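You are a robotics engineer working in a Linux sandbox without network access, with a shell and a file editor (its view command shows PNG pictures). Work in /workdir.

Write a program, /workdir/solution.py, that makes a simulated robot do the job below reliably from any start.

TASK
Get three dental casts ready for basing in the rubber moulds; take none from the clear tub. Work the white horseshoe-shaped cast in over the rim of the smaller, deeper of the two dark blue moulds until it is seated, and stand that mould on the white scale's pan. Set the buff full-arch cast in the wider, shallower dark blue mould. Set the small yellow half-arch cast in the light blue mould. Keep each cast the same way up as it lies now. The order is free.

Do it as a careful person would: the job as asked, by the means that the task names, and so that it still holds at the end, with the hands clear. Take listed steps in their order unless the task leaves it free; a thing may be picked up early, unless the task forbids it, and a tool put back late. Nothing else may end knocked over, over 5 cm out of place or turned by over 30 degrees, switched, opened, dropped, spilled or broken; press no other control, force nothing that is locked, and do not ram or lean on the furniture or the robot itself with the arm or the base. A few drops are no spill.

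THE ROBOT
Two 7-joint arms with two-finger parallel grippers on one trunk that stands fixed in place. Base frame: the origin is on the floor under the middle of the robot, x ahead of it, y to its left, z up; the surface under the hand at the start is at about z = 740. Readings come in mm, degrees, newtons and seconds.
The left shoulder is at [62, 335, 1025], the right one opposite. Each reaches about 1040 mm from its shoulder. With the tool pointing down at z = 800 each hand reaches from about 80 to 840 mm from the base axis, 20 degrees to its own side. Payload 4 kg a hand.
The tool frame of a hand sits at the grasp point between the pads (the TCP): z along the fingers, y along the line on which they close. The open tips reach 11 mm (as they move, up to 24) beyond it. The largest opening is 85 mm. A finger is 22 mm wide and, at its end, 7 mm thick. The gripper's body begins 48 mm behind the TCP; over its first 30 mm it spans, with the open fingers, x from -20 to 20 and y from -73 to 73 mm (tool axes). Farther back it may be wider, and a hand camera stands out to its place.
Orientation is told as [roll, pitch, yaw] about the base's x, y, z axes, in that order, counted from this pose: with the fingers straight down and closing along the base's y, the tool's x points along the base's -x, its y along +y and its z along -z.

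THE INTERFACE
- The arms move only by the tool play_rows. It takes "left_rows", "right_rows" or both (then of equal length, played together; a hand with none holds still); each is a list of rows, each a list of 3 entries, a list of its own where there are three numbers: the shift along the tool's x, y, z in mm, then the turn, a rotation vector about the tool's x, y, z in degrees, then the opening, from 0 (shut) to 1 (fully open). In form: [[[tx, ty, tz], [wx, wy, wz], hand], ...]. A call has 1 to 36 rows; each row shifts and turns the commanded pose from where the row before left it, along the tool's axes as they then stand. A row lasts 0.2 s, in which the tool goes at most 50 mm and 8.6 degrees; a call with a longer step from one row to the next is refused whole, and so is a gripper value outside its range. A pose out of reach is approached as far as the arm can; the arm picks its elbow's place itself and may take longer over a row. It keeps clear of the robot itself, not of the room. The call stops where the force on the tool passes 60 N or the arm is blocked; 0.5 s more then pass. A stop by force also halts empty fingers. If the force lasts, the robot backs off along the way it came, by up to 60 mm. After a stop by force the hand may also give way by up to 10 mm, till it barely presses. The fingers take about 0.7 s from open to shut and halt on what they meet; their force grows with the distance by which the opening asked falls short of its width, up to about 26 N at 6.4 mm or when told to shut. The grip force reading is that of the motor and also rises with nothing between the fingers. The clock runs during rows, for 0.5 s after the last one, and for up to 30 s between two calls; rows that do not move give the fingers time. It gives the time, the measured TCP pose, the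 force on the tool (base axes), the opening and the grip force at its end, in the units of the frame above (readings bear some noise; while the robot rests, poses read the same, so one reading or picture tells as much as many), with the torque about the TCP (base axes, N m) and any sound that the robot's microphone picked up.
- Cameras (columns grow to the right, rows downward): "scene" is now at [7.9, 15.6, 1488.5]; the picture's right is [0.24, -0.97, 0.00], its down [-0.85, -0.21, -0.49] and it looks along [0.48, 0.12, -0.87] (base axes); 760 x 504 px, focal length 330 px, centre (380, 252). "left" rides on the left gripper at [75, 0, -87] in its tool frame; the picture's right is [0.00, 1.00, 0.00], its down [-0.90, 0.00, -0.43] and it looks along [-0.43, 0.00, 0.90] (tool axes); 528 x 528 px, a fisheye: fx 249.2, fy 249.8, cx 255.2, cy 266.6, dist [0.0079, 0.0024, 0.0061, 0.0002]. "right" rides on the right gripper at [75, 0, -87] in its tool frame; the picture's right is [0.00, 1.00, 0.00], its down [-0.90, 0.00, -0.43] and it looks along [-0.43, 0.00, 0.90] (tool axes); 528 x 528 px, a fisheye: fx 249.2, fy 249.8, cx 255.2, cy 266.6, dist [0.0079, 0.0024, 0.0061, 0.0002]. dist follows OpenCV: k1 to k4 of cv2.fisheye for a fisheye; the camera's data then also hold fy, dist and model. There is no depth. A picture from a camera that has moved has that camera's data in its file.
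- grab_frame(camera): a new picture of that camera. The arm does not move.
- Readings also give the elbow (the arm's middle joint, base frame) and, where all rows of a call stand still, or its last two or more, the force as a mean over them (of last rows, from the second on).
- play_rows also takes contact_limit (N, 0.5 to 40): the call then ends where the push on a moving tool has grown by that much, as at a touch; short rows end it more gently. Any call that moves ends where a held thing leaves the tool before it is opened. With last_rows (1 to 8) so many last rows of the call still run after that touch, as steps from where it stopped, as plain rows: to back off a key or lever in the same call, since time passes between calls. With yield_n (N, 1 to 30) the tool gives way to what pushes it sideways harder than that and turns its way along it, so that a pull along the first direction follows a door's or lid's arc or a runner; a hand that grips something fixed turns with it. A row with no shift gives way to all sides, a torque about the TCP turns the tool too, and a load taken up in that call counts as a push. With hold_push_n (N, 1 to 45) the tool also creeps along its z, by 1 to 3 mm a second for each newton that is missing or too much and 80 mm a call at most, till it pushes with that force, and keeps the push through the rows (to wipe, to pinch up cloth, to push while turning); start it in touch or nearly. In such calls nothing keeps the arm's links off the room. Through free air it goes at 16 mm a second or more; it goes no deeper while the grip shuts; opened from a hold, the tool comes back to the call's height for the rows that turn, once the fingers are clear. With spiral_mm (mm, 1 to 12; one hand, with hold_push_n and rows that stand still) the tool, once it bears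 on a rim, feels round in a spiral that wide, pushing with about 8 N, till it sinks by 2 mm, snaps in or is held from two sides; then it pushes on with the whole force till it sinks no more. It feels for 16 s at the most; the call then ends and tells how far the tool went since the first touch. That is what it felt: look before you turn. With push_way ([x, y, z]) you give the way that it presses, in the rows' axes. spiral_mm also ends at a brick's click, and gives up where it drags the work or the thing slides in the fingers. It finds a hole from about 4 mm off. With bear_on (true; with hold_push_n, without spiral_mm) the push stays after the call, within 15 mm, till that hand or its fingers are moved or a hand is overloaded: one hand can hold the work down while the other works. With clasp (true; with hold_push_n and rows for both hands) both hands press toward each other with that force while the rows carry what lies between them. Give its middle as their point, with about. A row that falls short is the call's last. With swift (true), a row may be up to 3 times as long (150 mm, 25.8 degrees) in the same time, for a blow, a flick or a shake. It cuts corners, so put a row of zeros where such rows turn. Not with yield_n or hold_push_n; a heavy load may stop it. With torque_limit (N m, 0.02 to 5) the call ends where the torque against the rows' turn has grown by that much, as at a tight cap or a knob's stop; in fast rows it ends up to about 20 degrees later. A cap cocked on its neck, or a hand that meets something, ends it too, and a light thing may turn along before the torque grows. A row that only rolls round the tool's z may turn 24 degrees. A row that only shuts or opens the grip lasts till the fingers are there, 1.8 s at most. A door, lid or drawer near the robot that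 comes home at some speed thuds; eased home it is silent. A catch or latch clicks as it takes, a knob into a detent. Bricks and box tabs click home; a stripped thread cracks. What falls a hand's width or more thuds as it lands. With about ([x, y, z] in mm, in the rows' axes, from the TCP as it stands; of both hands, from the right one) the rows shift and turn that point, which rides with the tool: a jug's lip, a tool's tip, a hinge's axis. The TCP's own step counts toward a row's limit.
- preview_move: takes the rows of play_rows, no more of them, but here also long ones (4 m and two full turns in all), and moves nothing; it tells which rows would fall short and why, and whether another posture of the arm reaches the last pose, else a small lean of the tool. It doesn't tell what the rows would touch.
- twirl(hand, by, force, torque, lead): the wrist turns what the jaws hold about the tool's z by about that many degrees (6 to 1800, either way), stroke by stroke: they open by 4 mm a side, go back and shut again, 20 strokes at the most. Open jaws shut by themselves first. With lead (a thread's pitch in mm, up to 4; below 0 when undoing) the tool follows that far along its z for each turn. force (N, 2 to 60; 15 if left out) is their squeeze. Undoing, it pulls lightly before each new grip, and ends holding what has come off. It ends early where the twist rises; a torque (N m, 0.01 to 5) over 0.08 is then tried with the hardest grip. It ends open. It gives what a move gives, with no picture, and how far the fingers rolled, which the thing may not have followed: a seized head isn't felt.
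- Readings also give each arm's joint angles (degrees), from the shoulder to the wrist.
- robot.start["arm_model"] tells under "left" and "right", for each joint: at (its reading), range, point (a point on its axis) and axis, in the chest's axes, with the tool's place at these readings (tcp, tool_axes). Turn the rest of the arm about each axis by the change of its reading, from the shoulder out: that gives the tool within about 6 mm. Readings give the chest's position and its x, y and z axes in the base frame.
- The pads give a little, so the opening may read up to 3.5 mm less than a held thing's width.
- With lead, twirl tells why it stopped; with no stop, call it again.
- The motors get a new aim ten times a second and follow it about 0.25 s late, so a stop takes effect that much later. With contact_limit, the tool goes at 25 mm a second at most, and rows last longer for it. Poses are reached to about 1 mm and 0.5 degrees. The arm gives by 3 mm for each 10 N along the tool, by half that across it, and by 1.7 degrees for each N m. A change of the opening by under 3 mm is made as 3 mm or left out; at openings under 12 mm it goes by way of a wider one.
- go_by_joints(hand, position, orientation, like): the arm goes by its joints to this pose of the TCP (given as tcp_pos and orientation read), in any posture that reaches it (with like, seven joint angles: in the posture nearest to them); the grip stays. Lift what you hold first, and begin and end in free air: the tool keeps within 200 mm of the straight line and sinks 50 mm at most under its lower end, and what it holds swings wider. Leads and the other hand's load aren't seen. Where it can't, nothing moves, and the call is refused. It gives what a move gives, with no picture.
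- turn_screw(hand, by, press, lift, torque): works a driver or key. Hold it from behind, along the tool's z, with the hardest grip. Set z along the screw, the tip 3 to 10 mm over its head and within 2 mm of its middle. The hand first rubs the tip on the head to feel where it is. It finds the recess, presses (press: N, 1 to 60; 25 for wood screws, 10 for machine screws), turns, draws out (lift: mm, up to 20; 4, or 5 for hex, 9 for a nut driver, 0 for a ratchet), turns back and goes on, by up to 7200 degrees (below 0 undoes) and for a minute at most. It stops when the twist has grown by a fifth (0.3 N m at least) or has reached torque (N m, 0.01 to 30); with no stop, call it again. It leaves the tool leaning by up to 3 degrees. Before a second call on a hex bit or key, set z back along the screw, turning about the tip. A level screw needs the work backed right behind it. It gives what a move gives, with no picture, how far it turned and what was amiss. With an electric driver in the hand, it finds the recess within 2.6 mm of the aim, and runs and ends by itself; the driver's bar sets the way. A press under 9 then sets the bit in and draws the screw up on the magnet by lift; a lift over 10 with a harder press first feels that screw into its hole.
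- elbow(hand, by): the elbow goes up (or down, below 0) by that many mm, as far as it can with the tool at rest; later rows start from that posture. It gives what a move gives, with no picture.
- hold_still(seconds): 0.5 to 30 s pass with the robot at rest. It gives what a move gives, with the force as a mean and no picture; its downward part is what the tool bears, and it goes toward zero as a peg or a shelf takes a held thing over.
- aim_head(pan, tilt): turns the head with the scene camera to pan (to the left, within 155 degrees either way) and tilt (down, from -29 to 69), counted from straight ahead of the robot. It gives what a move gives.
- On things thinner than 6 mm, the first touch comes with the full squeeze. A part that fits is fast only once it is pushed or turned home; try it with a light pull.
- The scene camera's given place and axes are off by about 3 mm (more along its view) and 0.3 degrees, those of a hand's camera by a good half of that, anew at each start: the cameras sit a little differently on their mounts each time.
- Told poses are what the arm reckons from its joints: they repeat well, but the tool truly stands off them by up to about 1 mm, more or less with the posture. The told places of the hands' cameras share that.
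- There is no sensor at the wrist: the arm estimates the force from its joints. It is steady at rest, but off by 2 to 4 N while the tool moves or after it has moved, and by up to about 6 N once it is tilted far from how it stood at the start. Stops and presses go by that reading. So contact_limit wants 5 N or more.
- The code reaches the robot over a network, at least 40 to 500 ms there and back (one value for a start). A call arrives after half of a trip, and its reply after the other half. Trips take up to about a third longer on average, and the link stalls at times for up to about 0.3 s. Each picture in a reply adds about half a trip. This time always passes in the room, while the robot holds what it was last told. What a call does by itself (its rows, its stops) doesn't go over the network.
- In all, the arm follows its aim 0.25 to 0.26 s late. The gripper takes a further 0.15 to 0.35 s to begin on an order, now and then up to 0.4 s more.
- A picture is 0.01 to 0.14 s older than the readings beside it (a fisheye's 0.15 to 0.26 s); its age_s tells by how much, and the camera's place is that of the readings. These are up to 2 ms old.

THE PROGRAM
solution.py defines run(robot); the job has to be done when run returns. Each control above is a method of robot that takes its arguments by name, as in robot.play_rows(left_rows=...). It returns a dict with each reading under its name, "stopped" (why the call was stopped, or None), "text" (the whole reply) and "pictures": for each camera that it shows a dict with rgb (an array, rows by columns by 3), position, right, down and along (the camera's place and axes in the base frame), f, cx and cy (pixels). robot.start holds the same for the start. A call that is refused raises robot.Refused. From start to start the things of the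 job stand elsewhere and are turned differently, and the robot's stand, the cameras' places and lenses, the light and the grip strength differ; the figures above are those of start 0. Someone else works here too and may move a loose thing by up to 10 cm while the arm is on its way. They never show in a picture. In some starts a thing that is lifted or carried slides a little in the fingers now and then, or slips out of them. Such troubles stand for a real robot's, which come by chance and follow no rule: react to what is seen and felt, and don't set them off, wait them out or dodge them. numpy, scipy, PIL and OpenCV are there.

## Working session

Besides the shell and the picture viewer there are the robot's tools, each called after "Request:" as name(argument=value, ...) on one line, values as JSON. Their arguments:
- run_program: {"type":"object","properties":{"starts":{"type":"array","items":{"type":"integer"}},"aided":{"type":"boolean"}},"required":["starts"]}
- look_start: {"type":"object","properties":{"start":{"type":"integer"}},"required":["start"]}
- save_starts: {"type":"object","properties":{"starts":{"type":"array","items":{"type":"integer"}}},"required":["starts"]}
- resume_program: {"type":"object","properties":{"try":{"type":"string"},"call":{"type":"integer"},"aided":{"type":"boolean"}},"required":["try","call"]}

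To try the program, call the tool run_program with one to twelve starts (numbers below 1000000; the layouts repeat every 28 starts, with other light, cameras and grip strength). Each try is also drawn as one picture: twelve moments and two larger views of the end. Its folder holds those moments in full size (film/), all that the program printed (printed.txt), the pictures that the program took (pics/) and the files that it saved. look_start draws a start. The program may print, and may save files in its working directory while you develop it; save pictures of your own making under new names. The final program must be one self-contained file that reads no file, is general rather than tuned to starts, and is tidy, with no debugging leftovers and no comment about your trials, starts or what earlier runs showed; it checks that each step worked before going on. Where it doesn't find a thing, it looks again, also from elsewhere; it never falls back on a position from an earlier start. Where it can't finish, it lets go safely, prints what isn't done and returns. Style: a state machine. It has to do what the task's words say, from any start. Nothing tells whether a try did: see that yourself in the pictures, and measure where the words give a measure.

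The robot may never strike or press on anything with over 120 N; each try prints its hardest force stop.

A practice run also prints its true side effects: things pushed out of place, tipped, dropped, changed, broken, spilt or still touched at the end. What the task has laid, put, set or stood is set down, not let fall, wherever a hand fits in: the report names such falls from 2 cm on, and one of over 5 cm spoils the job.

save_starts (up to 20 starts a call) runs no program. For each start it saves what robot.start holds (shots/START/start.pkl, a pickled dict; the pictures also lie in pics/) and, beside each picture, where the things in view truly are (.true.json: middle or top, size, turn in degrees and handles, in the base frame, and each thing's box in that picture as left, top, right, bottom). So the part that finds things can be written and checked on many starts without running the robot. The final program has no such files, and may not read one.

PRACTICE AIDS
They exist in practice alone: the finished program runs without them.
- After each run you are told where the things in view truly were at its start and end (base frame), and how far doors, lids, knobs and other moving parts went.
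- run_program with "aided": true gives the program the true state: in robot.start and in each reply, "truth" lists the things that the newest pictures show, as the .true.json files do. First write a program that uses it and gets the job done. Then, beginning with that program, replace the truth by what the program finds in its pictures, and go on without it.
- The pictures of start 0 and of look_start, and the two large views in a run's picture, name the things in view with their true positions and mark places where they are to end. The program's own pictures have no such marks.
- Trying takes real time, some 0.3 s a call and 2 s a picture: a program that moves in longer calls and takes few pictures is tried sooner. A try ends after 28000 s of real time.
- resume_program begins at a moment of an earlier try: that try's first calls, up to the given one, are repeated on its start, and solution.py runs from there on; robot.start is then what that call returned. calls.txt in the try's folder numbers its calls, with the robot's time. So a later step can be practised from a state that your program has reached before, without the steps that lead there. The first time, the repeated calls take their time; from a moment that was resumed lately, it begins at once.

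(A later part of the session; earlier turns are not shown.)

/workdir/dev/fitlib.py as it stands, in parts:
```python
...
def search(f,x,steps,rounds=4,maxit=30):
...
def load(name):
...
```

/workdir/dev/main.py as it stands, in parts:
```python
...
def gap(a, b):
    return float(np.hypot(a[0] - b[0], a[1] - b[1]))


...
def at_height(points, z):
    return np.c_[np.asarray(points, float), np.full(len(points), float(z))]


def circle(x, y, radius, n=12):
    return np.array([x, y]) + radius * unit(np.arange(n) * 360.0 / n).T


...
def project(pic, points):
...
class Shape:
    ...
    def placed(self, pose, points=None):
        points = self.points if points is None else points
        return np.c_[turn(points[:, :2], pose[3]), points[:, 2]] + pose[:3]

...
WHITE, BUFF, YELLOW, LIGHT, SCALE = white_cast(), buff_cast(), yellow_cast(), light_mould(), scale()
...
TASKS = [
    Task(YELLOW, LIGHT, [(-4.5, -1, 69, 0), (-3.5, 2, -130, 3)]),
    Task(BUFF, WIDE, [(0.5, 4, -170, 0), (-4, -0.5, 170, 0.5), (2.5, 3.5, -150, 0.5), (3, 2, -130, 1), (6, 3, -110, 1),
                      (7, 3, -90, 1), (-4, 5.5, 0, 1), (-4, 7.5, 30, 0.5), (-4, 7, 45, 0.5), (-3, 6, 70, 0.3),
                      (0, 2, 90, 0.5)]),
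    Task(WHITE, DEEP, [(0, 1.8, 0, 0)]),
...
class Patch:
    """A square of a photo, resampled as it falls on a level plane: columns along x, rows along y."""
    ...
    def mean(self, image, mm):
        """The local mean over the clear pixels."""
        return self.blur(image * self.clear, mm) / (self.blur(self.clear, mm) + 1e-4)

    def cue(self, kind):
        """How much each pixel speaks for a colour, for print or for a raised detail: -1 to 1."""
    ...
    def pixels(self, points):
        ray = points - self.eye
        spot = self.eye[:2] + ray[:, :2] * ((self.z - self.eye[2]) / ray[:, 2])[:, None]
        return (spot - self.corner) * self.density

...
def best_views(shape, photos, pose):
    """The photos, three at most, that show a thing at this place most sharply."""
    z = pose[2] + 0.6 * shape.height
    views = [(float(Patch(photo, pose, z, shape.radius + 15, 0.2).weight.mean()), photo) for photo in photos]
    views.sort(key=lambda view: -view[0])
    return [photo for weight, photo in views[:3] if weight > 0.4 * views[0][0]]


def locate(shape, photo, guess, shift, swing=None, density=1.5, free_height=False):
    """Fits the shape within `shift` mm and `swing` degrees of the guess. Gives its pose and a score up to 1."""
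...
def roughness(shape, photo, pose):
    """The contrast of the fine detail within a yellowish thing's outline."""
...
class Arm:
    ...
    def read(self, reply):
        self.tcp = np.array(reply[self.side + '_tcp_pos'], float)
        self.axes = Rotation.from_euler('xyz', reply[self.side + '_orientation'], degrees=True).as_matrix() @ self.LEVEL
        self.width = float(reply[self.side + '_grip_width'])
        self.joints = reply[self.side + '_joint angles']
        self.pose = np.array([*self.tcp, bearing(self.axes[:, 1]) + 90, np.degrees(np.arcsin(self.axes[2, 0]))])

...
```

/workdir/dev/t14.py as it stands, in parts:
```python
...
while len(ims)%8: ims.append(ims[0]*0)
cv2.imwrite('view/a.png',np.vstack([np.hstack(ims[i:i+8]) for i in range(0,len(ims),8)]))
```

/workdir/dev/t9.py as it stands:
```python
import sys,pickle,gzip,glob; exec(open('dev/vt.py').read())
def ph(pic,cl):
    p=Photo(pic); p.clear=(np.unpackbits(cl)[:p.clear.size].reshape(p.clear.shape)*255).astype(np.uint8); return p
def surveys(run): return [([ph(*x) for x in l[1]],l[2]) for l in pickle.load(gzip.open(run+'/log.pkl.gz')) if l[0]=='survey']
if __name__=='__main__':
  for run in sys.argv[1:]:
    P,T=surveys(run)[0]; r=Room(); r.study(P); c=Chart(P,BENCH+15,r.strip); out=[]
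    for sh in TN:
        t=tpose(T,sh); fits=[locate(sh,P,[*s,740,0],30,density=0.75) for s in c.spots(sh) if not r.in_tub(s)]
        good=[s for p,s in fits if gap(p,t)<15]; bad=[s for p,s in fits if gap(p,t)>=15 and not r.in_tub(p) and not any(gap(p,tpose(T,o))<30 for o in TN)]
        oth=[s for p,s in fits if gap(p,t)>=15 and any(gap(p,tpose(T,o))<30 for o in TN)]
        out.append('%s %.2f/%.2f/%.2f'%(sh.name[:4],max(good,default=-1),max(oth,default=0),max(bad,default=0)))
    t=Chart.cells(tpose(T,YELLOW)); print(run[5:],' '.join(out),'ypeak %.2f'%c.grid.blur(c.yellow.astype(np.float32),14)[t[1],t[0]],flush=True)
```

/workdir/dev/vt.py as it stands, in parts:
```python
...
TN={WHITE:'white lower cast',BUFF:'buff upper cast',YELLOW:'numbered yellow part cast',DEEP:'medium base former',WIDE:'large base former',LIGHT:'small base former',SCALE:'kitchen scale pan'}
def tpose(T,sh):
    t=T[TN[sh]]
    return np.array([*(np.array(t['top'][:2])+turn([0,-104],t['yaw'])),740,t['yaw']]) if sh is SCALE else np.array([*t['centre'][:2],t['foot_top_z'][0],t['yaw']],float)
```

```bash
cd /workdir && for s in 7 12 16; do echo == $s; grep -n -i "yellow\|SABOT\|!!" runs/022_start$s/log.txt | cut -c1-150 | head -40; done
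```

```text
== 7
3:    plan yellow cast yellow cast: left tilt 0 dir 98/2 cost 4.6 -> light blue mould [475.0, 9.0, 744.0, 45.0] cpu 0.0
5:    see 20 yellow cast  [380.2, 115.3, 740.0, -113.2] 0.56 err [-0.8, -0.7, 0.0, 1.8] tilt 0
9:    see 24 yellow cast  [379.2, 115.8, 740.0, -113.8] 0.55 err [-0.8, -0.2, 0.0, 1.2] tilt 0
11:    see 27 yellow cast HAND [534.6, 80.9, 781.9, 43.5] 0.61 err [2.6, 1.9, -2.1, 0.5] tilt 0
13:  !! SABOTAGE ('YELLOW', 0, 0, 0, 70)
19:    see 49 yellow cast  [482.2, 12.8, 744.0, -142.5] 0.56 err [-0.8, 2.8, 13.0, -8.5] tilt 156
20:  !! lying 156 [482.6, 10.8, 744.0, 45.0] 0.55 err [-0.4, 0.8, 13.0, 179.0] tilt 156
21:    plan yellow cast yellow cast: left tilt 10 dir 82/2 cost 9.8 -> None [680.0, 180.0, 740.0, -90.0] cpu 0.8
23:    see 52 yellow cast  [479.4, 9.1, 744.0, -142.5] 0.53 err [-3.6, -0.9, 13.0, -8.5] tilt 156
24:  !! lying 0.0 [479.4, 9.1, 744.0, -142.5] 0.53 err [-3.6, -0.9, 13.0, -8.5] tilt 156
27:    see 53 yellow cast  [479.5, 9.0, 744.0, -142.5] 0.52 err [-3.5, -1.0, 13.0, -8.5] tilt 156
28:  !! lying 0.0 [479.5, 9.0, 744.0, -142.5] 0.52 err [-3.5, -1.0, 13.0, -8.5] tilt 156
56:  !! SABOTAGE ('WHITE', 0, 20, 0, 0)
== 12
3:    plan yellow cast yellow cast: left tilt 0 dir 0/2 cost 1.9 -> light blue mould [541.0, -65.0, 744.0, -155.0] cpu 0.0
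5:    see 20 yellow cast  [665.3, 6.7, 740.0, 110.2] 0.6 err [-1.7, -0.3, 0.0, 0.2] tilt 0
9:    see 24 yellow cast  [665.7, 7.3, 740.0, 107.9] 0.5 err [-1.3, -0.7, 0.0, -2.1] tilt 0
11:    see 27 yellow cast HAND [490.5, 27.3, 783.1, -155.9] 0.52 err [-0.5, 0.3, -1.9, -2.9] tilt 2
13:  !! SABOTAGE ('YELLOW', 24, 0, 0, 0)
17:    plan yellow cast yellow cast: right tilt 0 dir 0/2 cost 12.3 -> None [620.0, 40.0, 740.0, -180.0] cpu 0.9
19:    see 49 yellow cast  [549.1, -54.8, 744.0, 35.2] 0.41 err [-0.9, 0.2, 3.0, -1.8] tilt 166
20:  !! lying 156 [548.4, -54.1, 744.0, -141.8] 0.52 err [-1.6, 0.9, 3.0, -178.8] tilt 166
21:    plan yellow cast yellow cast: right tilt 0 dir 82/2 cost 10.7 -> None [540.0, 80.0, 740.0, -60.0] cpu 0.8
22:    see 52 yellow cast  [543.3, -60.6, 744.0, 30.0] 0.36 err [-6.7, -5.6, 3.0, -7.0] tilt 166
23:  !! lying 80 [552.5, -53.3, 744.0, 30.0] 0.57 err [2.5, 1.7, 3.0, -7.0] tilt 166
24:    plan yellow cast yellow cast: right tilt 0 dir 91/2 cost 7.1 -> None [540.0, 80.0, 740.0, 30.0] cpu 0.7
25:    see 55 yellow cast  [543.7, -59.7, 744.0, 29.2] 0.37 err [-6.3, -4.7, 3.0, -7.8] tilt 166
26:  !! lying 80 [552.6, -53.0, 744.0, 30.0] 0.56 err [2.6, 2.0, 3.0, -7.0] tilt 166
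34:    see 67 yellow cast  [538.5, 74.2, 740.0, 31.5] 0.55 err [-3.5, -5.8, 0.0, -2.5] tilt 172
35:  !! lying 156 [539.6, 77.2, 740.0, -142.5] 0.56 err [-2.4, -2.8, 0.0, -176.5] tilt 172
36:    plan yellow cast yellow cast: left tilt -35 dir 82/2 cost 4.8 -> None [660.0, -20.0, 762.0, -90.0, 65.0] cpu 0.0
38:    see 71 yellow cast  [554.8, 74.3, 740.0, -95.2] 0.18 err [12.8, -5.7, 0.0, -129.2] tilt 172
39:  !! lying -110 [538.2, 81.0, 740.0, 16.9] 0.26 err [-3.8, 1.0, 0.0, -17.1] tilt 172
40:  !! Setback('the yellow cast is not where it was seen')
44:    plan yellow cast yellow cast: right tilt 0 dir 0/2 cost 10.8 -> None [580.0, -60.0, 740.0, 150.0] cpu 0.9
46:    see 91 yellow cast  [541.5, 80.2, 744.0, 28.5] 0.45 err [-0.5, 0.2, 4.0, -5.5] tilt 172
47:  !! lying 156 [540.6, 81.1, 744.0, -147.0] 0.56 err [-1.4, 1.1, 4.0, 179.0] tilt 172
48:    plan yellow cast yellow cast: right tilt 0 dir 0/2 cost 12.0 -> None [580.0, -60.0, 740.0, -60.0] cpu 0.8
49:    see 94 yellow cast  [539.9, 81.2, 744.0, 22.5] 0.38 err [-2.1, 1.2, 4.0, -11.5] tilt 172
50:  !! lying 156 [541.2, 80.2, 744.0, -145.1] 0.54 err [-0.8, 0.2, 4.0, -179.1] tilt 172
58:    see 106 yellow cast  [579.7, -52.2, 740.0, 114.0] 0.42 err [-0.3, 2.8, 12.0, -10.0] tilt 156
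59:  !! lying 156 [581.2, -51.5, 740.0, -56.6] 0.63 err [1.2, 3.5, 12.0, 179.4] tilt 156
60:    plan yellow cast yellow cast: right tilt -35 dir 82/2 cost 2.4 -> None [580.0, -60.0, 762.0, 120.0, 65.0] cpu 0.0
62:    see 109 yellow cast  [581.3, -55.6, 740.0, 116.6] 0.5 err [1.3, -0.6, 12.0, -7.4] tilt 156
63:  !! lying 0.0 [581.3, -55.6, 740.0, 116.6] 0.5 err [1.3, -0.6, 12.0, -7.4] tilt 156
64:    plan yellow cast yellow cast: right tilt 0 dir 98/2 cost 4.3 -> light blue mould [533.0, 81.0, 744.0, -114.0] cpu 0.0
65:    see 112 yellow cast  [580.9, -53.7, 740.0, 116.6] 0.48 err [0.9, 1.3, 12.0, -7.4] tilt 156
66:  !! lying 156 [580.8, -55.7, 740.0, -57.4] 0.62 err [0.8, -0.7, 12.0, 178.6] tilt 156
67:    plan yellow cast yellow cast: right tilt -35 dir 82/2 cost 2.8 -> None [580.0, -60.0, 762.0, 120.0, 65.0] cpu 0.0
68:    see 115 yellow cast  [581.5, -55.4, 740.0, 117.0] 0.47 err [1.5, -0.4, 12.0, -7.0] tilt 156
69:  !! lying 0.0 [581.5, -55.4, 740.0, 117.0] 0.47 err [1.5, -0.4, 12.0, -7.0] tilt 156
70:    plan yellow cast yellow cast: right tilt 0 dir 98/2 cost 4.3 -> light blue mould [533.0, 81.0, 744.0, -114.0] cpu 0.0
71:    see 118 yellow cast  [580.8, -54.0, 740.0, 116.2] 0.48 err [0.8, 1.0, 12.0, -7.8] tilt 156
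72:  !! lying 156 [580.8, -56.0, 740.0, -57.8] 0.62 err [0.8, -1.0, 12.0, 178.2] tilt 156
== 16
3:    plan yellow cast yellow cast: left tilt 0 dir 0/2 cost 1.4 -> light blue mould [459.0, 8.0, 744.0, -95.0] cpu 0.0
5:    see 20 yellow cast  [452.0, 140.2, 740.0, 136.1] 0.61 err [2.0, 0.2, 0.0, 0.1] tilt 0
9:    see 24 yellow cast  [452.8, 139.7, 740.0, 134.1] 0.49 err [2.8, 0.7, 0.0, -1.9] tilt 0
11:    see 27 yellow cast HAND [357.1, 11.8, 783.7, -94.7] 0.5 err [-2.9, 1.8, -0.3, -1.7] tilt 0
13:  !! SABOTAGE ('YELLOW', 0, 30, 0, 0)
17:    plan yellow cast yellow cast: right tilt 0 dir 0/2 cost 12.3 -> None [520.0, 140.0, 740.0, -150.0] cpu 1.0
19:    see 49 yellow cast  [486.3, 9.3, 744.0, -86.6] 0.67 err [3.3, -2.7, 2.0, -12.6] tilt 19
20:    plan yellow cast yellow cast: right tilt 0 dir 98/2 cost 13.9 -> None [520.0, 140.0, 740.0, -90.0] cpu 0.9
21:    see 52 yellow cast  [487.0, 9.7, 744.0, -86.6] 0.67 err [4.0, -2.3, 2.0, -12.6] tilt 19
25:    see 56 yellow cast  [490.9, 7.7, 744.0, -90.9] 0.62 err [6.9, -4.3, 2.0, -18.9] tilt 20
27:    see 59 yellow cast HAND [518.2, 141.4, 787.1, -90.0] 0.65 err [5.2, -2.6, 4.1, -19.0] tilt 20
31:    see 64 yellow cast  [517.5, 145.2, 740.0, -80.2] 0.6 err [-0.5, 0.2, 0.0, 0.8] tilt 0
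32:    plan yellow cast yellow cast: right tilt 0 dir 0/2 cost 3.8 -> light blue mould [460.0, 9.0, 744.0, -93.0] cpu 0.0
34:    see 67 yellow cast  [517.2, 145.2, 740.0, -81.8] 0.58 err [-0.8, 0.2, 0.0, -0.8] tilt 0
38:    see 71 yellow cast  [517.6, 145.5, 740.0, -83.0] 0.53 err [-0.4, 0.5, 0.0, -2.0] tilt 0
40:    see 74 yellow cast HAND [357.0, 9.3, 783.9, -93.2] 0.52 err [-2.0, 0.3, 0.9, -2.2] tilt 0
43:    see 76 yellow cast HAND [455.5, 6.1, 782.1, -91.6] 0.56 err [-3.5, 0.1, -1.9, -1.6] tilt 0
48:    see 81 yellow cast  [460.0, 7.0, 744.0, -91.9] 0.59 err [-1.0, 0.0, 1.0, 0.1] tilt 0
59:  !! SABOTAGE ('BUFF', 0, -40, 0, 0)
66:  !! Setback('the buff cast is not where it was seen')
86:  !! Setback('the buff cast is not in the hand')
130:  !! SABOTAGE ('WHITE', 35, 0, 0, 0)
```

```bash
cd /workdir && cat dev/vt.py && cat > dev/t15.py <<'EOF'
# dataset of close photos of the yellow cast with true tilt -> dev/yset.pkl.gz
exec(open('dev/t9.py').read().split("if __name__")[0])
import re
out=[]
for run in sorted(glob.glob('runs/019*')+glob.glob('runs/02[0-9]*')):
    try: L=pickle.load(gzip.open(run+'/log.pkl.gz'))
    except Exception as e: continue
    lines=[l for l in open(run+'/log.txt') if l.strip().startswith('see') and 'yellow cast' in l and 'HAND' not in l]
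    tab={}
    for l in lines:
        m=re.search(r'see (\d+) yellow cast\s+\[(.*?)\] (\S+) err \[(.*)\] tilt (\S+)',l)
        if m: tab[m.group(2)]=(int(m.group(1)),int(m.group(5)))
    seen=set()
    for l in L:
        if l[0]=='fit' and l[1]=='yellow cast' and not l[8]:
            k=', '.join(str(x) for x in np.round(l[5],1).tolist())
            if k in tab and tab[k][0] not in seen:
                seen.add(tab[k][0]); out.append((run[5:],tab[k][0],tab[k][1],l[2],l[3],l[4],l[7]))
for f in glob.glob('dev/roll*.pkl.gz'):
    for i,(pic,cl,t) in enumerate(pickle.load(gzip.open(f))):
        p=np.array([*t['centre'][:2],740,t['yaw']],float); out.append(('roll',i,t['tilt'],pic,cl,p,p))
print(len(out),[o[2] for o in out])
pickle.dump(out,open('/tmp/yset.pkl','wb'))
EOF
python3 dev/t15.py
```

```text
import sys,pickle,glob,time,types; sys.path.insert(0,'dev')
exec(''.join(open(f).read() for f in ['src/a_geom.py','src/b_models.py','src/c_vision.py','src/d_bench.py']))
def fakearm(p,w=85):
    z=0.9*p['along']-0.43*p['down']; z/=np.linalg.norm(z); y=np.array(p['right']); x=np.cross(y,z)
    A=np.c_[x,y,z]; return types.SimpleNamespace(tcp=p['position']-A@[75,0,-87],axes=A,width=w)
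CAL={'004_start16left':(-1.4,1.3,-1),'004_start12left':(2,.2,-1.8),'004_start12right':(2.9,.8,1.2),'004_start1left':(.3,-.3,.8),'004_start1right':(2.5,1.8,.8)}
def close(name,cal=True):
    import fitlib; out=[]
    for n,p,pose in fitlib.load(name):
        ph=Photo(p,fakearm(p)); 
        if cal:
            c=CAL[n]; h=-p['down'].copy(); h[2]=0; h/=np.linalg.norm(h); off=c[0]*h+c[1]*np.array([-h[1],h[0],0])+[0,0,c[2]]
            p=dict(p,position=p['position']-off); ph.pic=p; ph.eye=p['position']
        out.append((n,ph,pose))
    return out
def survey(f):
    D=pickle.load(open(f,'rb')); T={}
    for d in D:
        for t in d['truth']: T[t['name']]=t
    P=[Photo(d['pic'],None if d['cam']=='scene' else types.SimpleNamespace(tcp=d['tcp'],axes=d['axes'],width=85)) for d in D]
    return P,T
TN={WHITE:'white lower cast',BUFF:'buff upper cast',YELLOW:'numbered yellow part cast',DEEP:'medium base former',WIDE:'large base former',LIGHT:'small base former',SCALE:'kitchen scale pan'}
def tpose(T,sh):
    t=T[TN[sh]]
    return np.array([*(np.array(t['top'][:2])+turn([0,-104],t['yaw'])),740,t['yaw']]) if sh is SCALE else np.array([*t['centre'][:2],t['foot_top_z'][0],t['yaw']],float)
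155 [0, 0, 0, 0, 0, 0, 0, 0, 0, 0, 0, 0, 0, 0, 0, 0, 0, 0, 0, 0, 0, 0, 0, 0, 0, 0, 0, 0, 0, 0, 0, 0, 0, 0, 0, 0, 0, 0, 0, 0, 0, 0, 0, 0, 0, 0, 0, 0, 0, 0, 0, 0, 0, 0, 0, 0, 0, 0, 0, 0, 0, 0, 0, 0, 0, 0, 0, 0, 0, 166, 166, 166, 172, 172, 172, 172, 156, 156, 156, 156, 156, 156, 156, 156, 156, 156, 156, 156, 156, 156, 156, 156, 156, 156, 156, 156, 156, 156, 156, 156, 156, 156, 156, 156, 156, 156, 156, 156, 156, 156, 156, 156, 156, 156, 156, 156, 156, 156, 156, 156, 156, 156, 156, 156, 156, 0, 0, 19, 19, 20, 0, 0, 0, 0, 0, 0, 156, 156, 156, 0, 0, 110, 110, 156, 156, 79, 79, 0, 0, 156, 156, 156, 156, 0, 0]
```

```bash
cd /workdir && cat > dev/t16.py <<'EOF'
exec(open('dev/t9.py').read().split("if __name__")[0])
D=pickle.load(open('/tmp/yset.pkl','rb'))
sel=[d for d in D if d[2]>15]
# thin out the repeats
keep=[];
for d in sel:
    if d[0]=='022_start12' and d[1]>118: continue
    keep.append(d)
keep+= [d for d in D if d[2]==0][::6]
ims=[]
for run,n,tilt,pic,cl,g,t in keep:
    photo=ph(pic,cl); p=np.array([*t[:2],g[2],0.])
    pa=Patch(photo,p,g[2]+13,45,2.0); im=(255*(pa.rgb/np.percentile(pa.rgb,99)).clip(0,1)).astype(np.uint8)[::-1,:,::-1].copy()
    up=locate(YELLOW,photo,p,16); r=roughness(YELLOW,photo,up[0]); tb=[locate(s,photo,p,16)[1] for s in YELLOW.tumbles]
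    cv2.putText(im,'t%d %.2f/%.2f r%.3f'%(tilt,up[1],max(tb),r),(3,14),0,0.45,(0,0,255),1); ims.append(im)
    print(run,n,tilt,'%.2f'%up[1],np.round(tb,2),'%.3f'%r)
while len(ims)%8: ims.append(ims[0]*0)
cv2.imwrite('view/a.png',np.vstack([np.hstack(ims[i:i+8]) for i in range(0,len(ims),8)]))
EOF
python3 dev/t16.py
```

```text
022_start12 49 166 0.41 [0.52 0.28 0.34] 0.032
022_start12 52 166 0.36 [0.44 0.57 0.24] 0.026
022_start12 55 166 0.37 [0.45 0.56 0.26] 0.027
022_start12 67 172 0.55 [0.56 0.35 0.25] 0.013
022_start12 71 172 0.18 [0.19 0.15 0.26] 0.045
022_start12 91 172 0.44 [0.55 0.33 0.37] 0.011
022_start12 94 172 0.39 [0.54 0.28 0.31] 0.014
022_start12 106 156 0.42 [0.63 0.29 0.3 ] 0.031
022_start12 109 156 0.50 [0.5  0.16 0.27] 0.108
022_start12 112 156 0.48 [0.62 0.26 0.4 ] 0.029
022_start12 115 156 0.47 [0.5  0.16 0.28] 0.109
022_start12 118 156 0.48 [0.62 0.25 0.42] 0.029
022_start16 49 19 0.67 [0.48 0.26 0.41] 0.079
022_start16 52 19 0.67 [0.52 0.26 0.4 ] 0.092
022_start16 56 20 0.62 [0.53 0.29 0.47] 0.105
022_start7 49 156 0.56 [0.55 0.39 0.27] 0.009
022_start7 52 156 0.53 [0.41 0.27 0.36] 0.041
022_start7 53 156 0.52 [0.42 0.27 0.35] 0.043
roll 2 110 0.24 [0.24 0.24 0.47] 0.087
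roll 3 110 0.28 [0.26 0.34 0.54] 0.022
roll 4 156 0.41 [0.58 0.26 0.37] 0.033
roll 5 156 0.41 [0.61 0.27 0.35] 0.029
roll 6 79 0.26 [0.31 0.5  0.33] 0.073
roll 7 79 0.31 [0.3  0.55 0.36] 0.079
roll 10 156 0.43 [0.59 0.31 0.29] 0.023
roll 11 156 0.42 [0.61 0.29 0.35] 0.036
roll 12 156 0.49 [0.59 0.37 0.28] 0.013
roll 13 156 0.42 [0.62 0.31 0.32] 0.019
019_start0 20 0 0.54 [0.51 0.27 0.28] 0.048
019_start15 20 0 0.59 [0.39 0.33 0.27] 0.068
019_start3 20 0 0.58 [0.41 0.32 0.28] 0.065
019_start3 62 0 0.62 [0.48 0.28 0.3 ] 0.062
019_start3 86 0 0.61 [0.5  0.3  0.27] 0.056
019_start3 110 0 0.60 [0.51 0.29 0.27] 0.055
020_start10 20 0 0.54 [0.48 0.28 0.28] 0.058
020_start19 20 0 0.59 [0.45 0.33 0.26] 0.079
020_start24 20 0 0.59 [0.44 0.32 0.26] 0.081
020_start4 183 0 0.57 [0.4  0.33 0.3 ] 0.078
020_start6 20 0 0.63 [0.42 0.34 0.3 ] 0.088
022_start0 24 0 0.46 [0.38 0.45 0.27] 0.059
022_start16 67 0 0.58 [0.47 0.27 0.28] 0.072
roll 1 0 0.56 [0.48 0.32 0.21] 0.053
```

View /workdir/view/a.png

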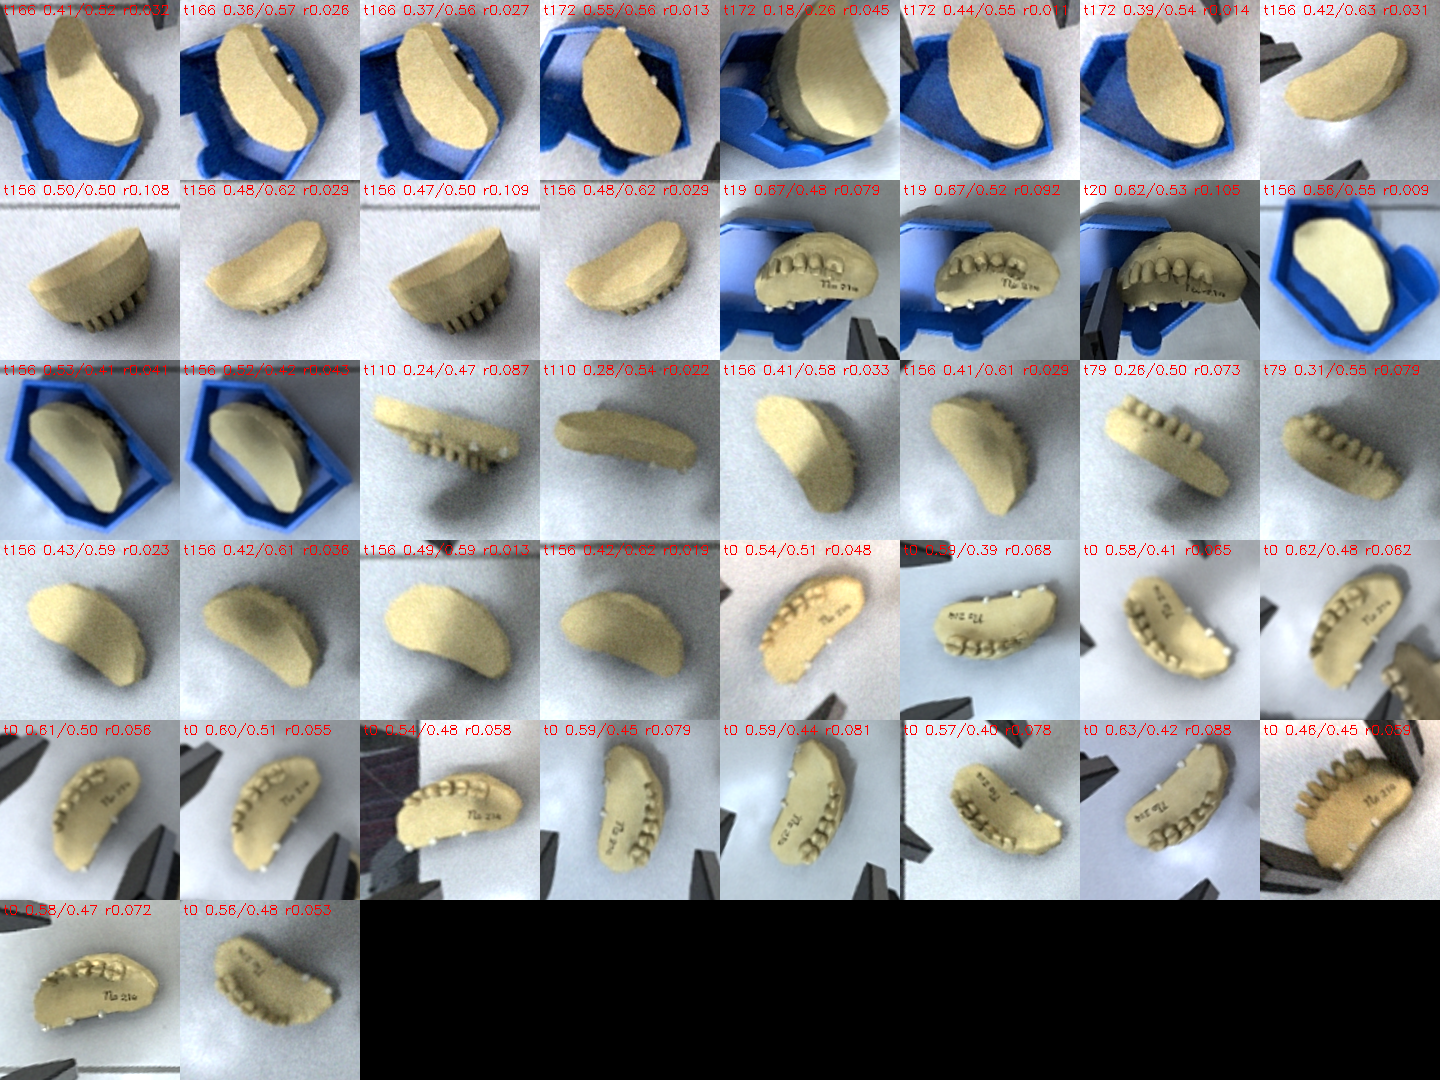

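```bash
cd /workdir && cat > dev/t17.py <<'EOF'
exec(open('dev/t9.py').read().split("if __name__")[0])
D=pickle.load(open('/tmp/yset.pkl','rb'))
acc=[];F=[]
for run,n,tilt,pic,cl,g,t in D:
    if run=='022_start12' and n>118: continue
    photo=ph(pic,cl); p=np.array([*t[:2],g[2],0.]); up,s=locate(YELLOW,photo,p,16)
    x,y=np.meshgrid(np.arange(-20,20,0.5),np.arange(-36,36,0.5))
    pts=YELLOW.placed(up,np.c_[x.ravel(),y.ravel(),np.full(x.size,10.5)]).reshape(*x.shape,3)
    uv=project(photo.pic,pts).astype(np.float32); im=cv2.remap(photo.rgb,uv,None,cv2.INTER_CUBIC).clip(1,255)
    L=cv2.GaussianBlur(np.log(im.mean(2)),(0,0),0.9); bh=cv2.morphologyEx(L,cv2.MORPH_BLACKHAT,np.ones((9,9)))
    d=photo.eye-up[:3]; ang=np.degrees(np.arctan2(np.hypot(*d[:2]),d[2]))
    F.append((run,n,tilt,s,ang,bh,up))
    if tilt==0: acc.append(bh)
m=np.mean(acc,0); cv2.imwrite('view/a.png',cv2.resize((m/m.max()*255).astype(np.uint8),None,fx=5,fy=5))
pickle.dump(F,open('/tmp/F.pkl','wb'))
EOF
python3 dev/t17.py
```

```text
(no output)
```

View /workdir/view/a.png

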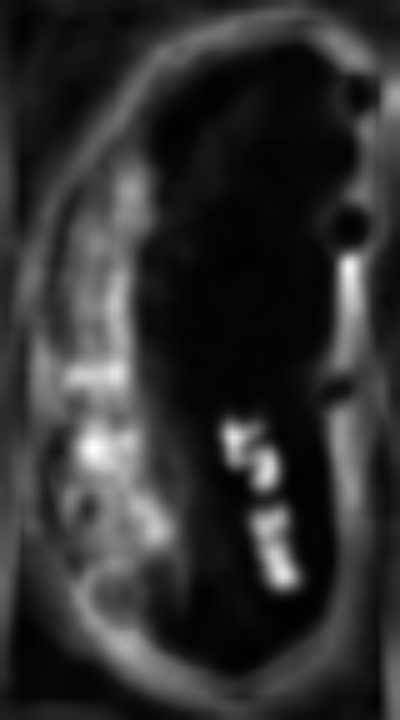

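```bash
cd /workdir && cat > dev/t18.py <<'EOF'
exec(open('dev/t9.py').read().split("if __name__")[0])
F=pickle.load(open('/tmp/F.pkl','rb'))
m=np.zeros((144,80),np.uint8); P=lambda x,y:(int((x+20)*2),int((y+36)*2))
cv2.line(m,P(4,8),P(7.5,21),1,9)
R=[(f[2],float(f[5][m>0].mean()),f[4],f[3],f[0],f[1]) for f in F]
print('upright',[('%.3f'%r[1],int(r[2]),r[4],r[5]) for r in sorted([r for r in R if r[0]<25],key=lambda r:r[1])[:12]])
print('median',np.median([r[1] for r in R if r[0]<25]))
print('over',[(r[0],'%.3f'%r[1],int(r[2])) for r in sorted([r for r in R if r[0]>25],key=lambda r:-r[1])])
print(sorted(int(r[2]) for r in R if r[0]<25))
EOF
python3 dev/t18.py
```

```text
upright [('0.060', 25, '020_start17', 20), ('0.078', 25, 'roll', 0), ('0.080', 24, '020_start26', 20), ('0.081', 24, '020_start19', 34), ('0.082', 32, '022_start7', 24), ('0.083', 23, '020_start26', 34), ('0.085', 23, '020_start5', 34), ('0.086', 24, '019_start0', 34), ('0.087', 26, 'roll', 8), ('0.087', 24, '022_start7', 20), ('0.089', 17, '019_start13', 34), ('0.089', 24, '022_start16', 52)]
median 0.10603863000869751
over [(79, '0.146', 14), (172, '0.033', 26), (79, '0.031', 27), (110, '0.028', 8), (156, '0.026', 27), (156, '0.021', 28), (110, '0.021', 27), (156, '0.020', 7), (172, '0.019', 29), (156, '0.016', 24), (156, '0.016', 24), (166, '0.016', 28), (156, '0.015', 48), (156, '0.015', 23), (166, '0.015', 30), (172, '0.014', 23), (156, '0.014', 25), (156, '0.013', 47), (166, '0.011', 23), (156, '0.007', 13), (156, '0.006', 17), (156, '0.003', 24), (156, '0.003', 17), (156, '0.002', 17), (172, '0.002', 51)]
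[5, 5, 8, 8, 9, 9, 11, 12, 13, 13, 14, 15, 15, 16, 17, 17, 17, 17, 17, 18, 23, 23, 23, 23, 23, 23, 23, 23, 23, 24, 24, 24, 24, 24, 24, 24, 24, 24, 24, 24, 24, 24, 24, 24, 24, 24, 24, 25, 25, 25, 25, 25, 25, 25, 25, 25, 25, 25, 26, 26, 26, 26, 26, 26, 28, 32, 32, 32, 32, 32, 32, 32, 32, 32, 32, 32, 33, 33, 33, 33, 34, 34, 34, 34, 34, 37]
```

```bash
cd /workdir && for s in 7 12 16 0; do echo == $s; awk '/SABOTAGE \(.WHITE/{f=1} f' runs/022_start$s/log.txt | grep -v "yellow" | cut -c1-140 | head -48; done
```

```text
== 7
  !! SABOTAGE ('WHITE', 0, 20, 0, 0)
recover 82 t 186 w 75.9 j [19, 45, 1, 84, -1, 51, -22]
survey 83 t 187
    study whit:none buff:3 yell:4 deep:1 wide:2 ligh:1 scal:2 tub [666.0, 470.0]
survey 99 t 214
    study whit:none buff:2 yell:3 deep:1 wide:1 ligh:0 scal:1 tub [664.0, 476.0]
survey 114 t 245
    study whit:none buff:2 yell:3 deep:2 wide:1 ligh:0 scal:1 tub [662.0, 484.0]
survey 129 t 275
    study whit:none buff:2 yell:4 deep:1 wide:1 ligh:1 scal:2 tub [666.0, 470.0]
survey 144 t 307
    study whit:none buff:3 yell:3 deep:1 wide:1 ligh:0 scal:0 tub [664.0, 474.0]
finish 159 t 338
== 12
  !! SABOTAGE ('WHITE', 12, 0, 35, 0)
recover 441 t 908 w 75.6 j [47, 50, -12, 74, 12, 57, 103]
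survey 442 t 909
    study whit:11 buff:6 yell:4 deep:4 wide:5 ligh:3 scal:2 tub [670.0, 420.0]
    plan white cast white cast: left tilt 10 dir 90/2 cost 16.9 -> None [540.0, 200.0, 740.0, -90.0] cpu 0.6
approach 458 t 940
    see 461 white cast  [414.8, 131.8, 743.0, 90.8] 0.23 err [-1.2, 0.8, 8.0, 8.8] tilt 29
    see 461 white cast  [414.7, 131.8, 743.0, 90.4] 0.23 err [-1.3, 0.8, 8.0, 8.4] tilt 29
    plan white cast white cast: left tilt 10 dir 90/2 cost 20.1 -> None [620.0, 180.0, 740.0, 60.0] cpu 0.6
    see 464 white cast  [415.2, 131.2, 743.0, 88.9] 0.23 err [-0.8, 0.2, 8.0, 6.9] tilt 29
    see 464 white cast  [415.4, 131.0, 743.0, 88.5] 0.23 err [-0.6, 0.0, 8.0, 6.5] tilt 29
grasp 464 t 960 w 49.6 j [63, 43, 44, 105, -26, 49, -99]
    feel 9 left 10.22 F [-1.5, 1.8, 0.7] w 49.6 touch
    shut 35.2 41.3
    see 468 white cast  [416.0, 131.4, 743.0, 106.0] 0.29 err [-2.0, 2.4, 7.0, 19.0] tilt 28
  !! Setback('the white cast is not in the hand')
recover 469 t 974 w 3.6 j [63, 42, 43, 106, -25, 47, -97]
survey 470 t 975
    study whit:none buff:4 yell:3 deep:none wide:3 ligh:2 scal:2 tub [668.0, 430.0]
survey 486 t 1002
    study whit:none buff:5 yell:4 deep:none wide:4 ligh:4 scal:3 tub [636.0, 392.0]
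survey 501 t 1037
   STOP 505 stopped in row 8 (left hand): the held thing left the tool; the commanded pose is now the 
  !! Setback('the left arm was stopped: stopped in row 8 (left hand): the held thing left the tool; the commanded pose is now the measured o
recover 505 t 1052 w 0.0 j [28, 21, 27, 101, -11, 60, 3]
   STOP 506 stopped in row 1 (left hand): the held thing left the tool; the commanded pose is now the 
survey 506 t 1052
    study whit:none buff:4 yell:3 deep:3 wide:3 ligh:1 scal:3 tub [666.0, 418.0]
survey 522 t 1080
    study whit:3 buff:5 yell:5 deep:4 wide:4 ligh:4 scal:3 tub [668.0, 422.0]
    plan white cast white cast: right tilt 10 dir 0/14 cost 6.9 -> deep mould [532.0, 164.0, 743.0, -147.0] cpu 0.0
approach 537 t 1115
    see 540 white cast  [439.1, 245.1, 740.0, 153.0] 0.21 err [1.1, 2.1, 3.0, 177.0] tilt 176
    see 540 white cast  [438.9, 245.4, 740.0, 153.8] 0.21 err [0.9, 2.4, 3.0, 177.8] tilt 176
grasp 540 t 1132 w 80.4 j [47, 56, -19, 62, 18, 54, -3]
    feel 9 left -0.02 F [1.8, -0.7, 0.7] w 80.4 
    shut 65.2 42.1
    see 544 white cast  [438.8, 245.9, 740.0, 150.6] 0.21 err [0.8, 1.9, 3.0, 175.6] tilt 177
carry 545 t 1140 w 65.2 j [48, 56, -19, 63, 18, 54, -3]
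    see 547 white cast HAND [579.8, 95.7, 785.7, -146.8] 0.15 err [3.8, 0.7, 2.7, 178.2] tilt 177
    see 547 deep mould  [527.7, 163.3, 740.0, -146.7] 0.66 err [-2.3, 2.3, 0.0, 0.3] tilt 0
lower 547 t 1143
    see 549 white cast HAND [526.6, 162.8, 789.3, -147.1] 0.32 err [-2.4, 2.8, 12.3, 177.9] tilt 177
    see 549 deep mould  [527.7, 162.9, 740.0, -147.0] 0.45 err [-2.3, 1.9, 0.0, 0.0] tilt 0
    feel 7 left -0.22 F [1.2, -1.9, -0.1] w 65.2 
verify 553 t 1153 w 74.0 j [29, 65, -37, 45, 24, 74, 72]
    see 554 deep mould  [527.6, 162.9, 740.0, -147.1] 0.77 err [-2.4, 1.9, 0.0, -0.1] tilt 0
    see 554 deep mould  [527.6, 162.9, 740.0, -147.2] 0.77 err [-2.4, 1.9, 0.0, -0.2] tilt 0
== 16
  !! SABOTAGE ('WHITE', 35, 0, 0, 0)
recover 211 t 409 w 75.1 j [23, 26, 12, 125, -12, 30, -1]
survey 212 t 410
    study whit:none buff:1 yell:2 deep:4 wide:2 ligh:3 scal:4 tub [666.0, 518.0]
survey 228 t 436
    study whit:none buff:2 yell:2 deep:3 wide:2 ligh:3 scal:2 tub [666.0, 520.0]
survey 243 t 466
    study whit:none buff:2 yell:3 deep:3 wide:2 ligh:4 scal:1 tub [660.0, 520.0]
survey 258 t 497
    study whit:none buff:1 yell:2 deep:3 wide:2 ligh:3 scal:4 tub [666.0, 518.0]
survey 273 t 527
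    study whit:none buff:2 yell:2 deep:3 wide:2 ligh:3 scal:2 tub [666.0, 520.0]
finish 288 t 557
== 0
```

```bash
cd /workdir && cat > dev/t19.py <<'EOF'
exec(open('dev/t9.py').read().split("if __name__")[0])
def hidden(mould,photo,pose):
    pose,s=locate(mould,photo,pose,10,5)
    o=0.98*mould.outline; e=np.roll(o,-1,0)
    rim=np.vstack([np.linspace(a,b,int(gap(a,b)/2),endpoint=False) for a,b in zip(o,e) if gap(a,b)>2])
    rim=mould.placed(pose,at_height(rim,mould.rim))
    pa=Patch(photo,pose,pose[2]+mould.rim,mould.radius+8,1.5)
    pale=cv2.erode(((pa.cue('pale')>0)&(pa.clear>0)).astype(np.uint8),np.ones((7,7)))
    c,r=pa.pixels(rim).round().astype(int).T
    return rim[pale[r,c]>0],s,pa,rim
ims=[]
for run in sorted(sum((glob.glob('runs/'+a) for a in sys.argv[1:]),[])):
    S=surveys(run); seen=set()
    for k,(P,T) in enumerate(S):
        out=[]
        for task in TASKS[:3]:
            t=tpose(T,task.target); c=T[TN[task.thing]]
            key=(task.thing.name,c['tilt'],tuple(c['centre']),tuple(t))
            if key in seen or gap(c['centre'],t)>70: continue
            seen.add(key)
            R=[hidden(task.target,p,t) for p in best_views(task.target,P,t)[:2]]
            print(run[5:],k,task.thing.name[:5],'tilt',c['tilt'],'off %.0f'%gap(c['centre'],t),[(2*len(h[0]),round(h[1],2)) for h in R],flush=True)
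            if c['tilt']>10:
              for h,s,pa,rim in R:
                im=(255*(pa.rgb/np.percentile(pa.rgb,99)).clip(0,1)).astype(np.uint8)[:,:,::-1].copy()
                for q in pa.pixels(h).round().astype(int).tolist() if len(h) else []: cv2.circle(im,q,1,(0,0,255),-1)
                ims.append(cv2.resize(im,(170,170)))
while len(ims)%8: ims.append(ims[0]*0)
cv2.imwrite('view/a.png',np.vstack([np.hstack(ims[i:i+8]) for i in range(0,len(ims),8)]))
EOF
python3 dev/t19.py '022*' '020*' '019*'
```

```text
019_start0 1 yello tilt 0 off 5 [(0, 0.65), (0, 0.63)]
019_start0 1 buff  tilt 0 off 2 [(0, 0.61), (0, 0.64)]
019_start0 1 white tilt 0 off 3 [(0, 0.66), (0, 0.52)]
019_start13 1 yello tilt 0 off 6 [(0, 0.66), (0, 0.65)]
019_start13 1 buff  tilt 0 off 8 [(0, 0.63), (0, 0.61)]
019_start13 1 white tilt 0 off 1 [(0, 0.68), (8, 0.54)]
019_start15 1 yello tilt 0 off 4 [(0, 0.63), (0, 0.59)]
019_start15 1 buff  tilt 0 off 9 [(0, 0.68), (0, 0.56)]
019_start15 1 white tilt 0 off 3 [(0, 0.59), (0, 0.48)]
019_start24 1 yello tilt 0 off 6 [(0, 0.71), (0, 0.64)]
019_start24 1 buff  tilt 0 off 6 [(0, 0.66), (0, 0.63)]
019_start24 1 white tilt 0 off 53 [(130, 0.01), (244, 0.0)]
019_start3 2 yello tilt 0 off 4 [(0, 0.68), (0, 0.72)]
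019_start3 3 buff  tilt 0 off 8 [(0, 0.62), (0, 0.66)]
019_start3 3 white tilt 0 off 3 [(0, 0.67), (0, 0.7)]
019_start4 2 yello tilt 0 off 4 [(0, 0.62), (0, 0.58)]
020_start10 1 yello tilt 0 off 7 [(0, 0.67), (0, 0.61)]
020_start10 1 buff  tilt 0 off 2 [(0, 0.6), (0, 0.54)]
020_start10 1 white tilt 0 off 3 [(0, 0.65), (0, 0.67)]
020_start17 1 yello tilt 0 off 8 [(0, 0.7), (0, 0.63)]
020_start17 1 buff  tilt 0 off 5 [(0, 0.63), (0, 0.57)]
020_start17 1 white tilt 0 off 2 [(0, 0.54), (0, 0.6)]
020_start19 1 yello tilt 0 off 5 [(0, 0.71), (0, 0.64)]
020_start19 3 buff  tilt 0 off 6 [(0, 0.7), (0, 0.63)]
020_start19 3 white tilt 0 off 1 [(0, 0.7), (0, 0.59)]
020_start23 1 yello tilt 0 off 5 [(0, 0.71), (0, 0.65)]
020_start23 1 buff  tilt 0 off 4 [(0, 0.64), (0, 0.65)]
020_start23 2 white tilt 0 off 3 [(0, 0.5), (0, 0.55)]
020_start24 1 yello tilt 0 off 6 [(0, 0.7), (0, 0.63)]
020_start24 1 buff  tilt 0 off 4 [(0, 0.67), (0, 0.56)]
020_start24 2 white tilt 0 off 2 [(0, 0.65), (0, 0.65)]
020_start26 1 yello tilt 0 off 4 [(0, 0.73), (0, 0.62)]
020_start26 2 buff  tilt 0 off 8 [(0, 0.7), (0, 0.57)]
020_start26 2 white tilt 0 off 2 [(0, 0.69), (0, 0.55)]
020_start26 3 white tilt 0 off 1 [(0, 0.67), (0, 0.53)]
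020_start4 1 buff  tilt 0 off 4 [(0, 0.57), (0, 0.57)]
020_start4 1 white tilt 0 off 2 [(0, 0.56), (0, 0.62)]
020_start4 2 yello tilt 0 off 6 [(0, 0.65), (0, 0.57)]
020_start5 1 yello tilt 0 off 4 [(0, 0.65), (0, 0.62)]
020_start5 1 buff  tilt 0 off 4 [(0, 0.64), (0, 0.65)]
020_start5 1 white tilt 0 off 3 [(0, 0.62), (0, 0.7)]
020_start6 2 yello tilt 0 off 4 [(0, 0.64), (0, 0.6)]
020_start6 2 buff  tilt 0 off 5 [(0, 0.67), (0, 0.62)]
020_start6 2 white tilt 0 off 3 [(0, 0.59), (0, 0.63)]
022_start0 2 buff  tilt 22 off 24 [(48, 0.54), (48, 0.45)]
022_start0 3 buff  tilt 0 off 4 [(0, 0.67), (0, 0.61)]
022_start0 3 white tilt 0 off 3 [(0, 0.66), (0, 0.54)]
022_start12 1 yello tilt 166 off 19 [(66, 0.47), (0, 0.64)]
022_start12 2 yello tilt 172 off 13 [(34, 0.58), (30, 0.6)]
022_start12 11 buff  tilt 0 off 4 [(0, 0.62), (0, 0.52)]
022_start12 12 white tilt 29 off 10 [(24, 0.61), (30, 0.45)]
022_start12 13 white tilt 17 off 15 [(40, 0.31)]
022_start12 14 white tilt 16 off 14 [(34, 0.36)]
022_start12 17 white tilt 176 off 4 [(0, 0.67), (0, 0.69)]
022_start12 18 white tilt 176 off 3 [(0, 0.71), (0, 0.66)]
022_start12 19 white tilt 176 off 3 [(0, 0.72), (0, 0.72)]
022_start12 20 white tilt 176 off 3 [(0, 0.65), (0, 0.7)]
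022_start12 21 white tilt 166 off 2 [(0, 0.44), (0, 0.43)]
022_start12 22 white tilt 176 off 2 [(0, 0.66), (2, 0.42)]
022_start16 1 yello tilt 19 off 27 [(38, 0.55), (38, 0.54)]
022_start16 2 yello tilt 0 off 6 [(0, 0.75)]
022_start16 2 buff  tilt 34 off 27 [(60, 0.51), (10, 0.59)]
022_start16 5 buff  tilt 0 off 7 [(0, 0.68), (0, 0.65)]
022_start16 5 white tilt 54 off 43 [(24, 0.48), (22, 0.45)]
022_start7 1 yello tilt 156 off 4 [(0, 0.67), (0, 0.68)]
022_start7 2 buff  tilt 0 off 6 [(0, 0.65), (0, 0.66)]
022_start7 2 white tilt 49 off 19 [(54, 0.49), (20, 0.49)]
```

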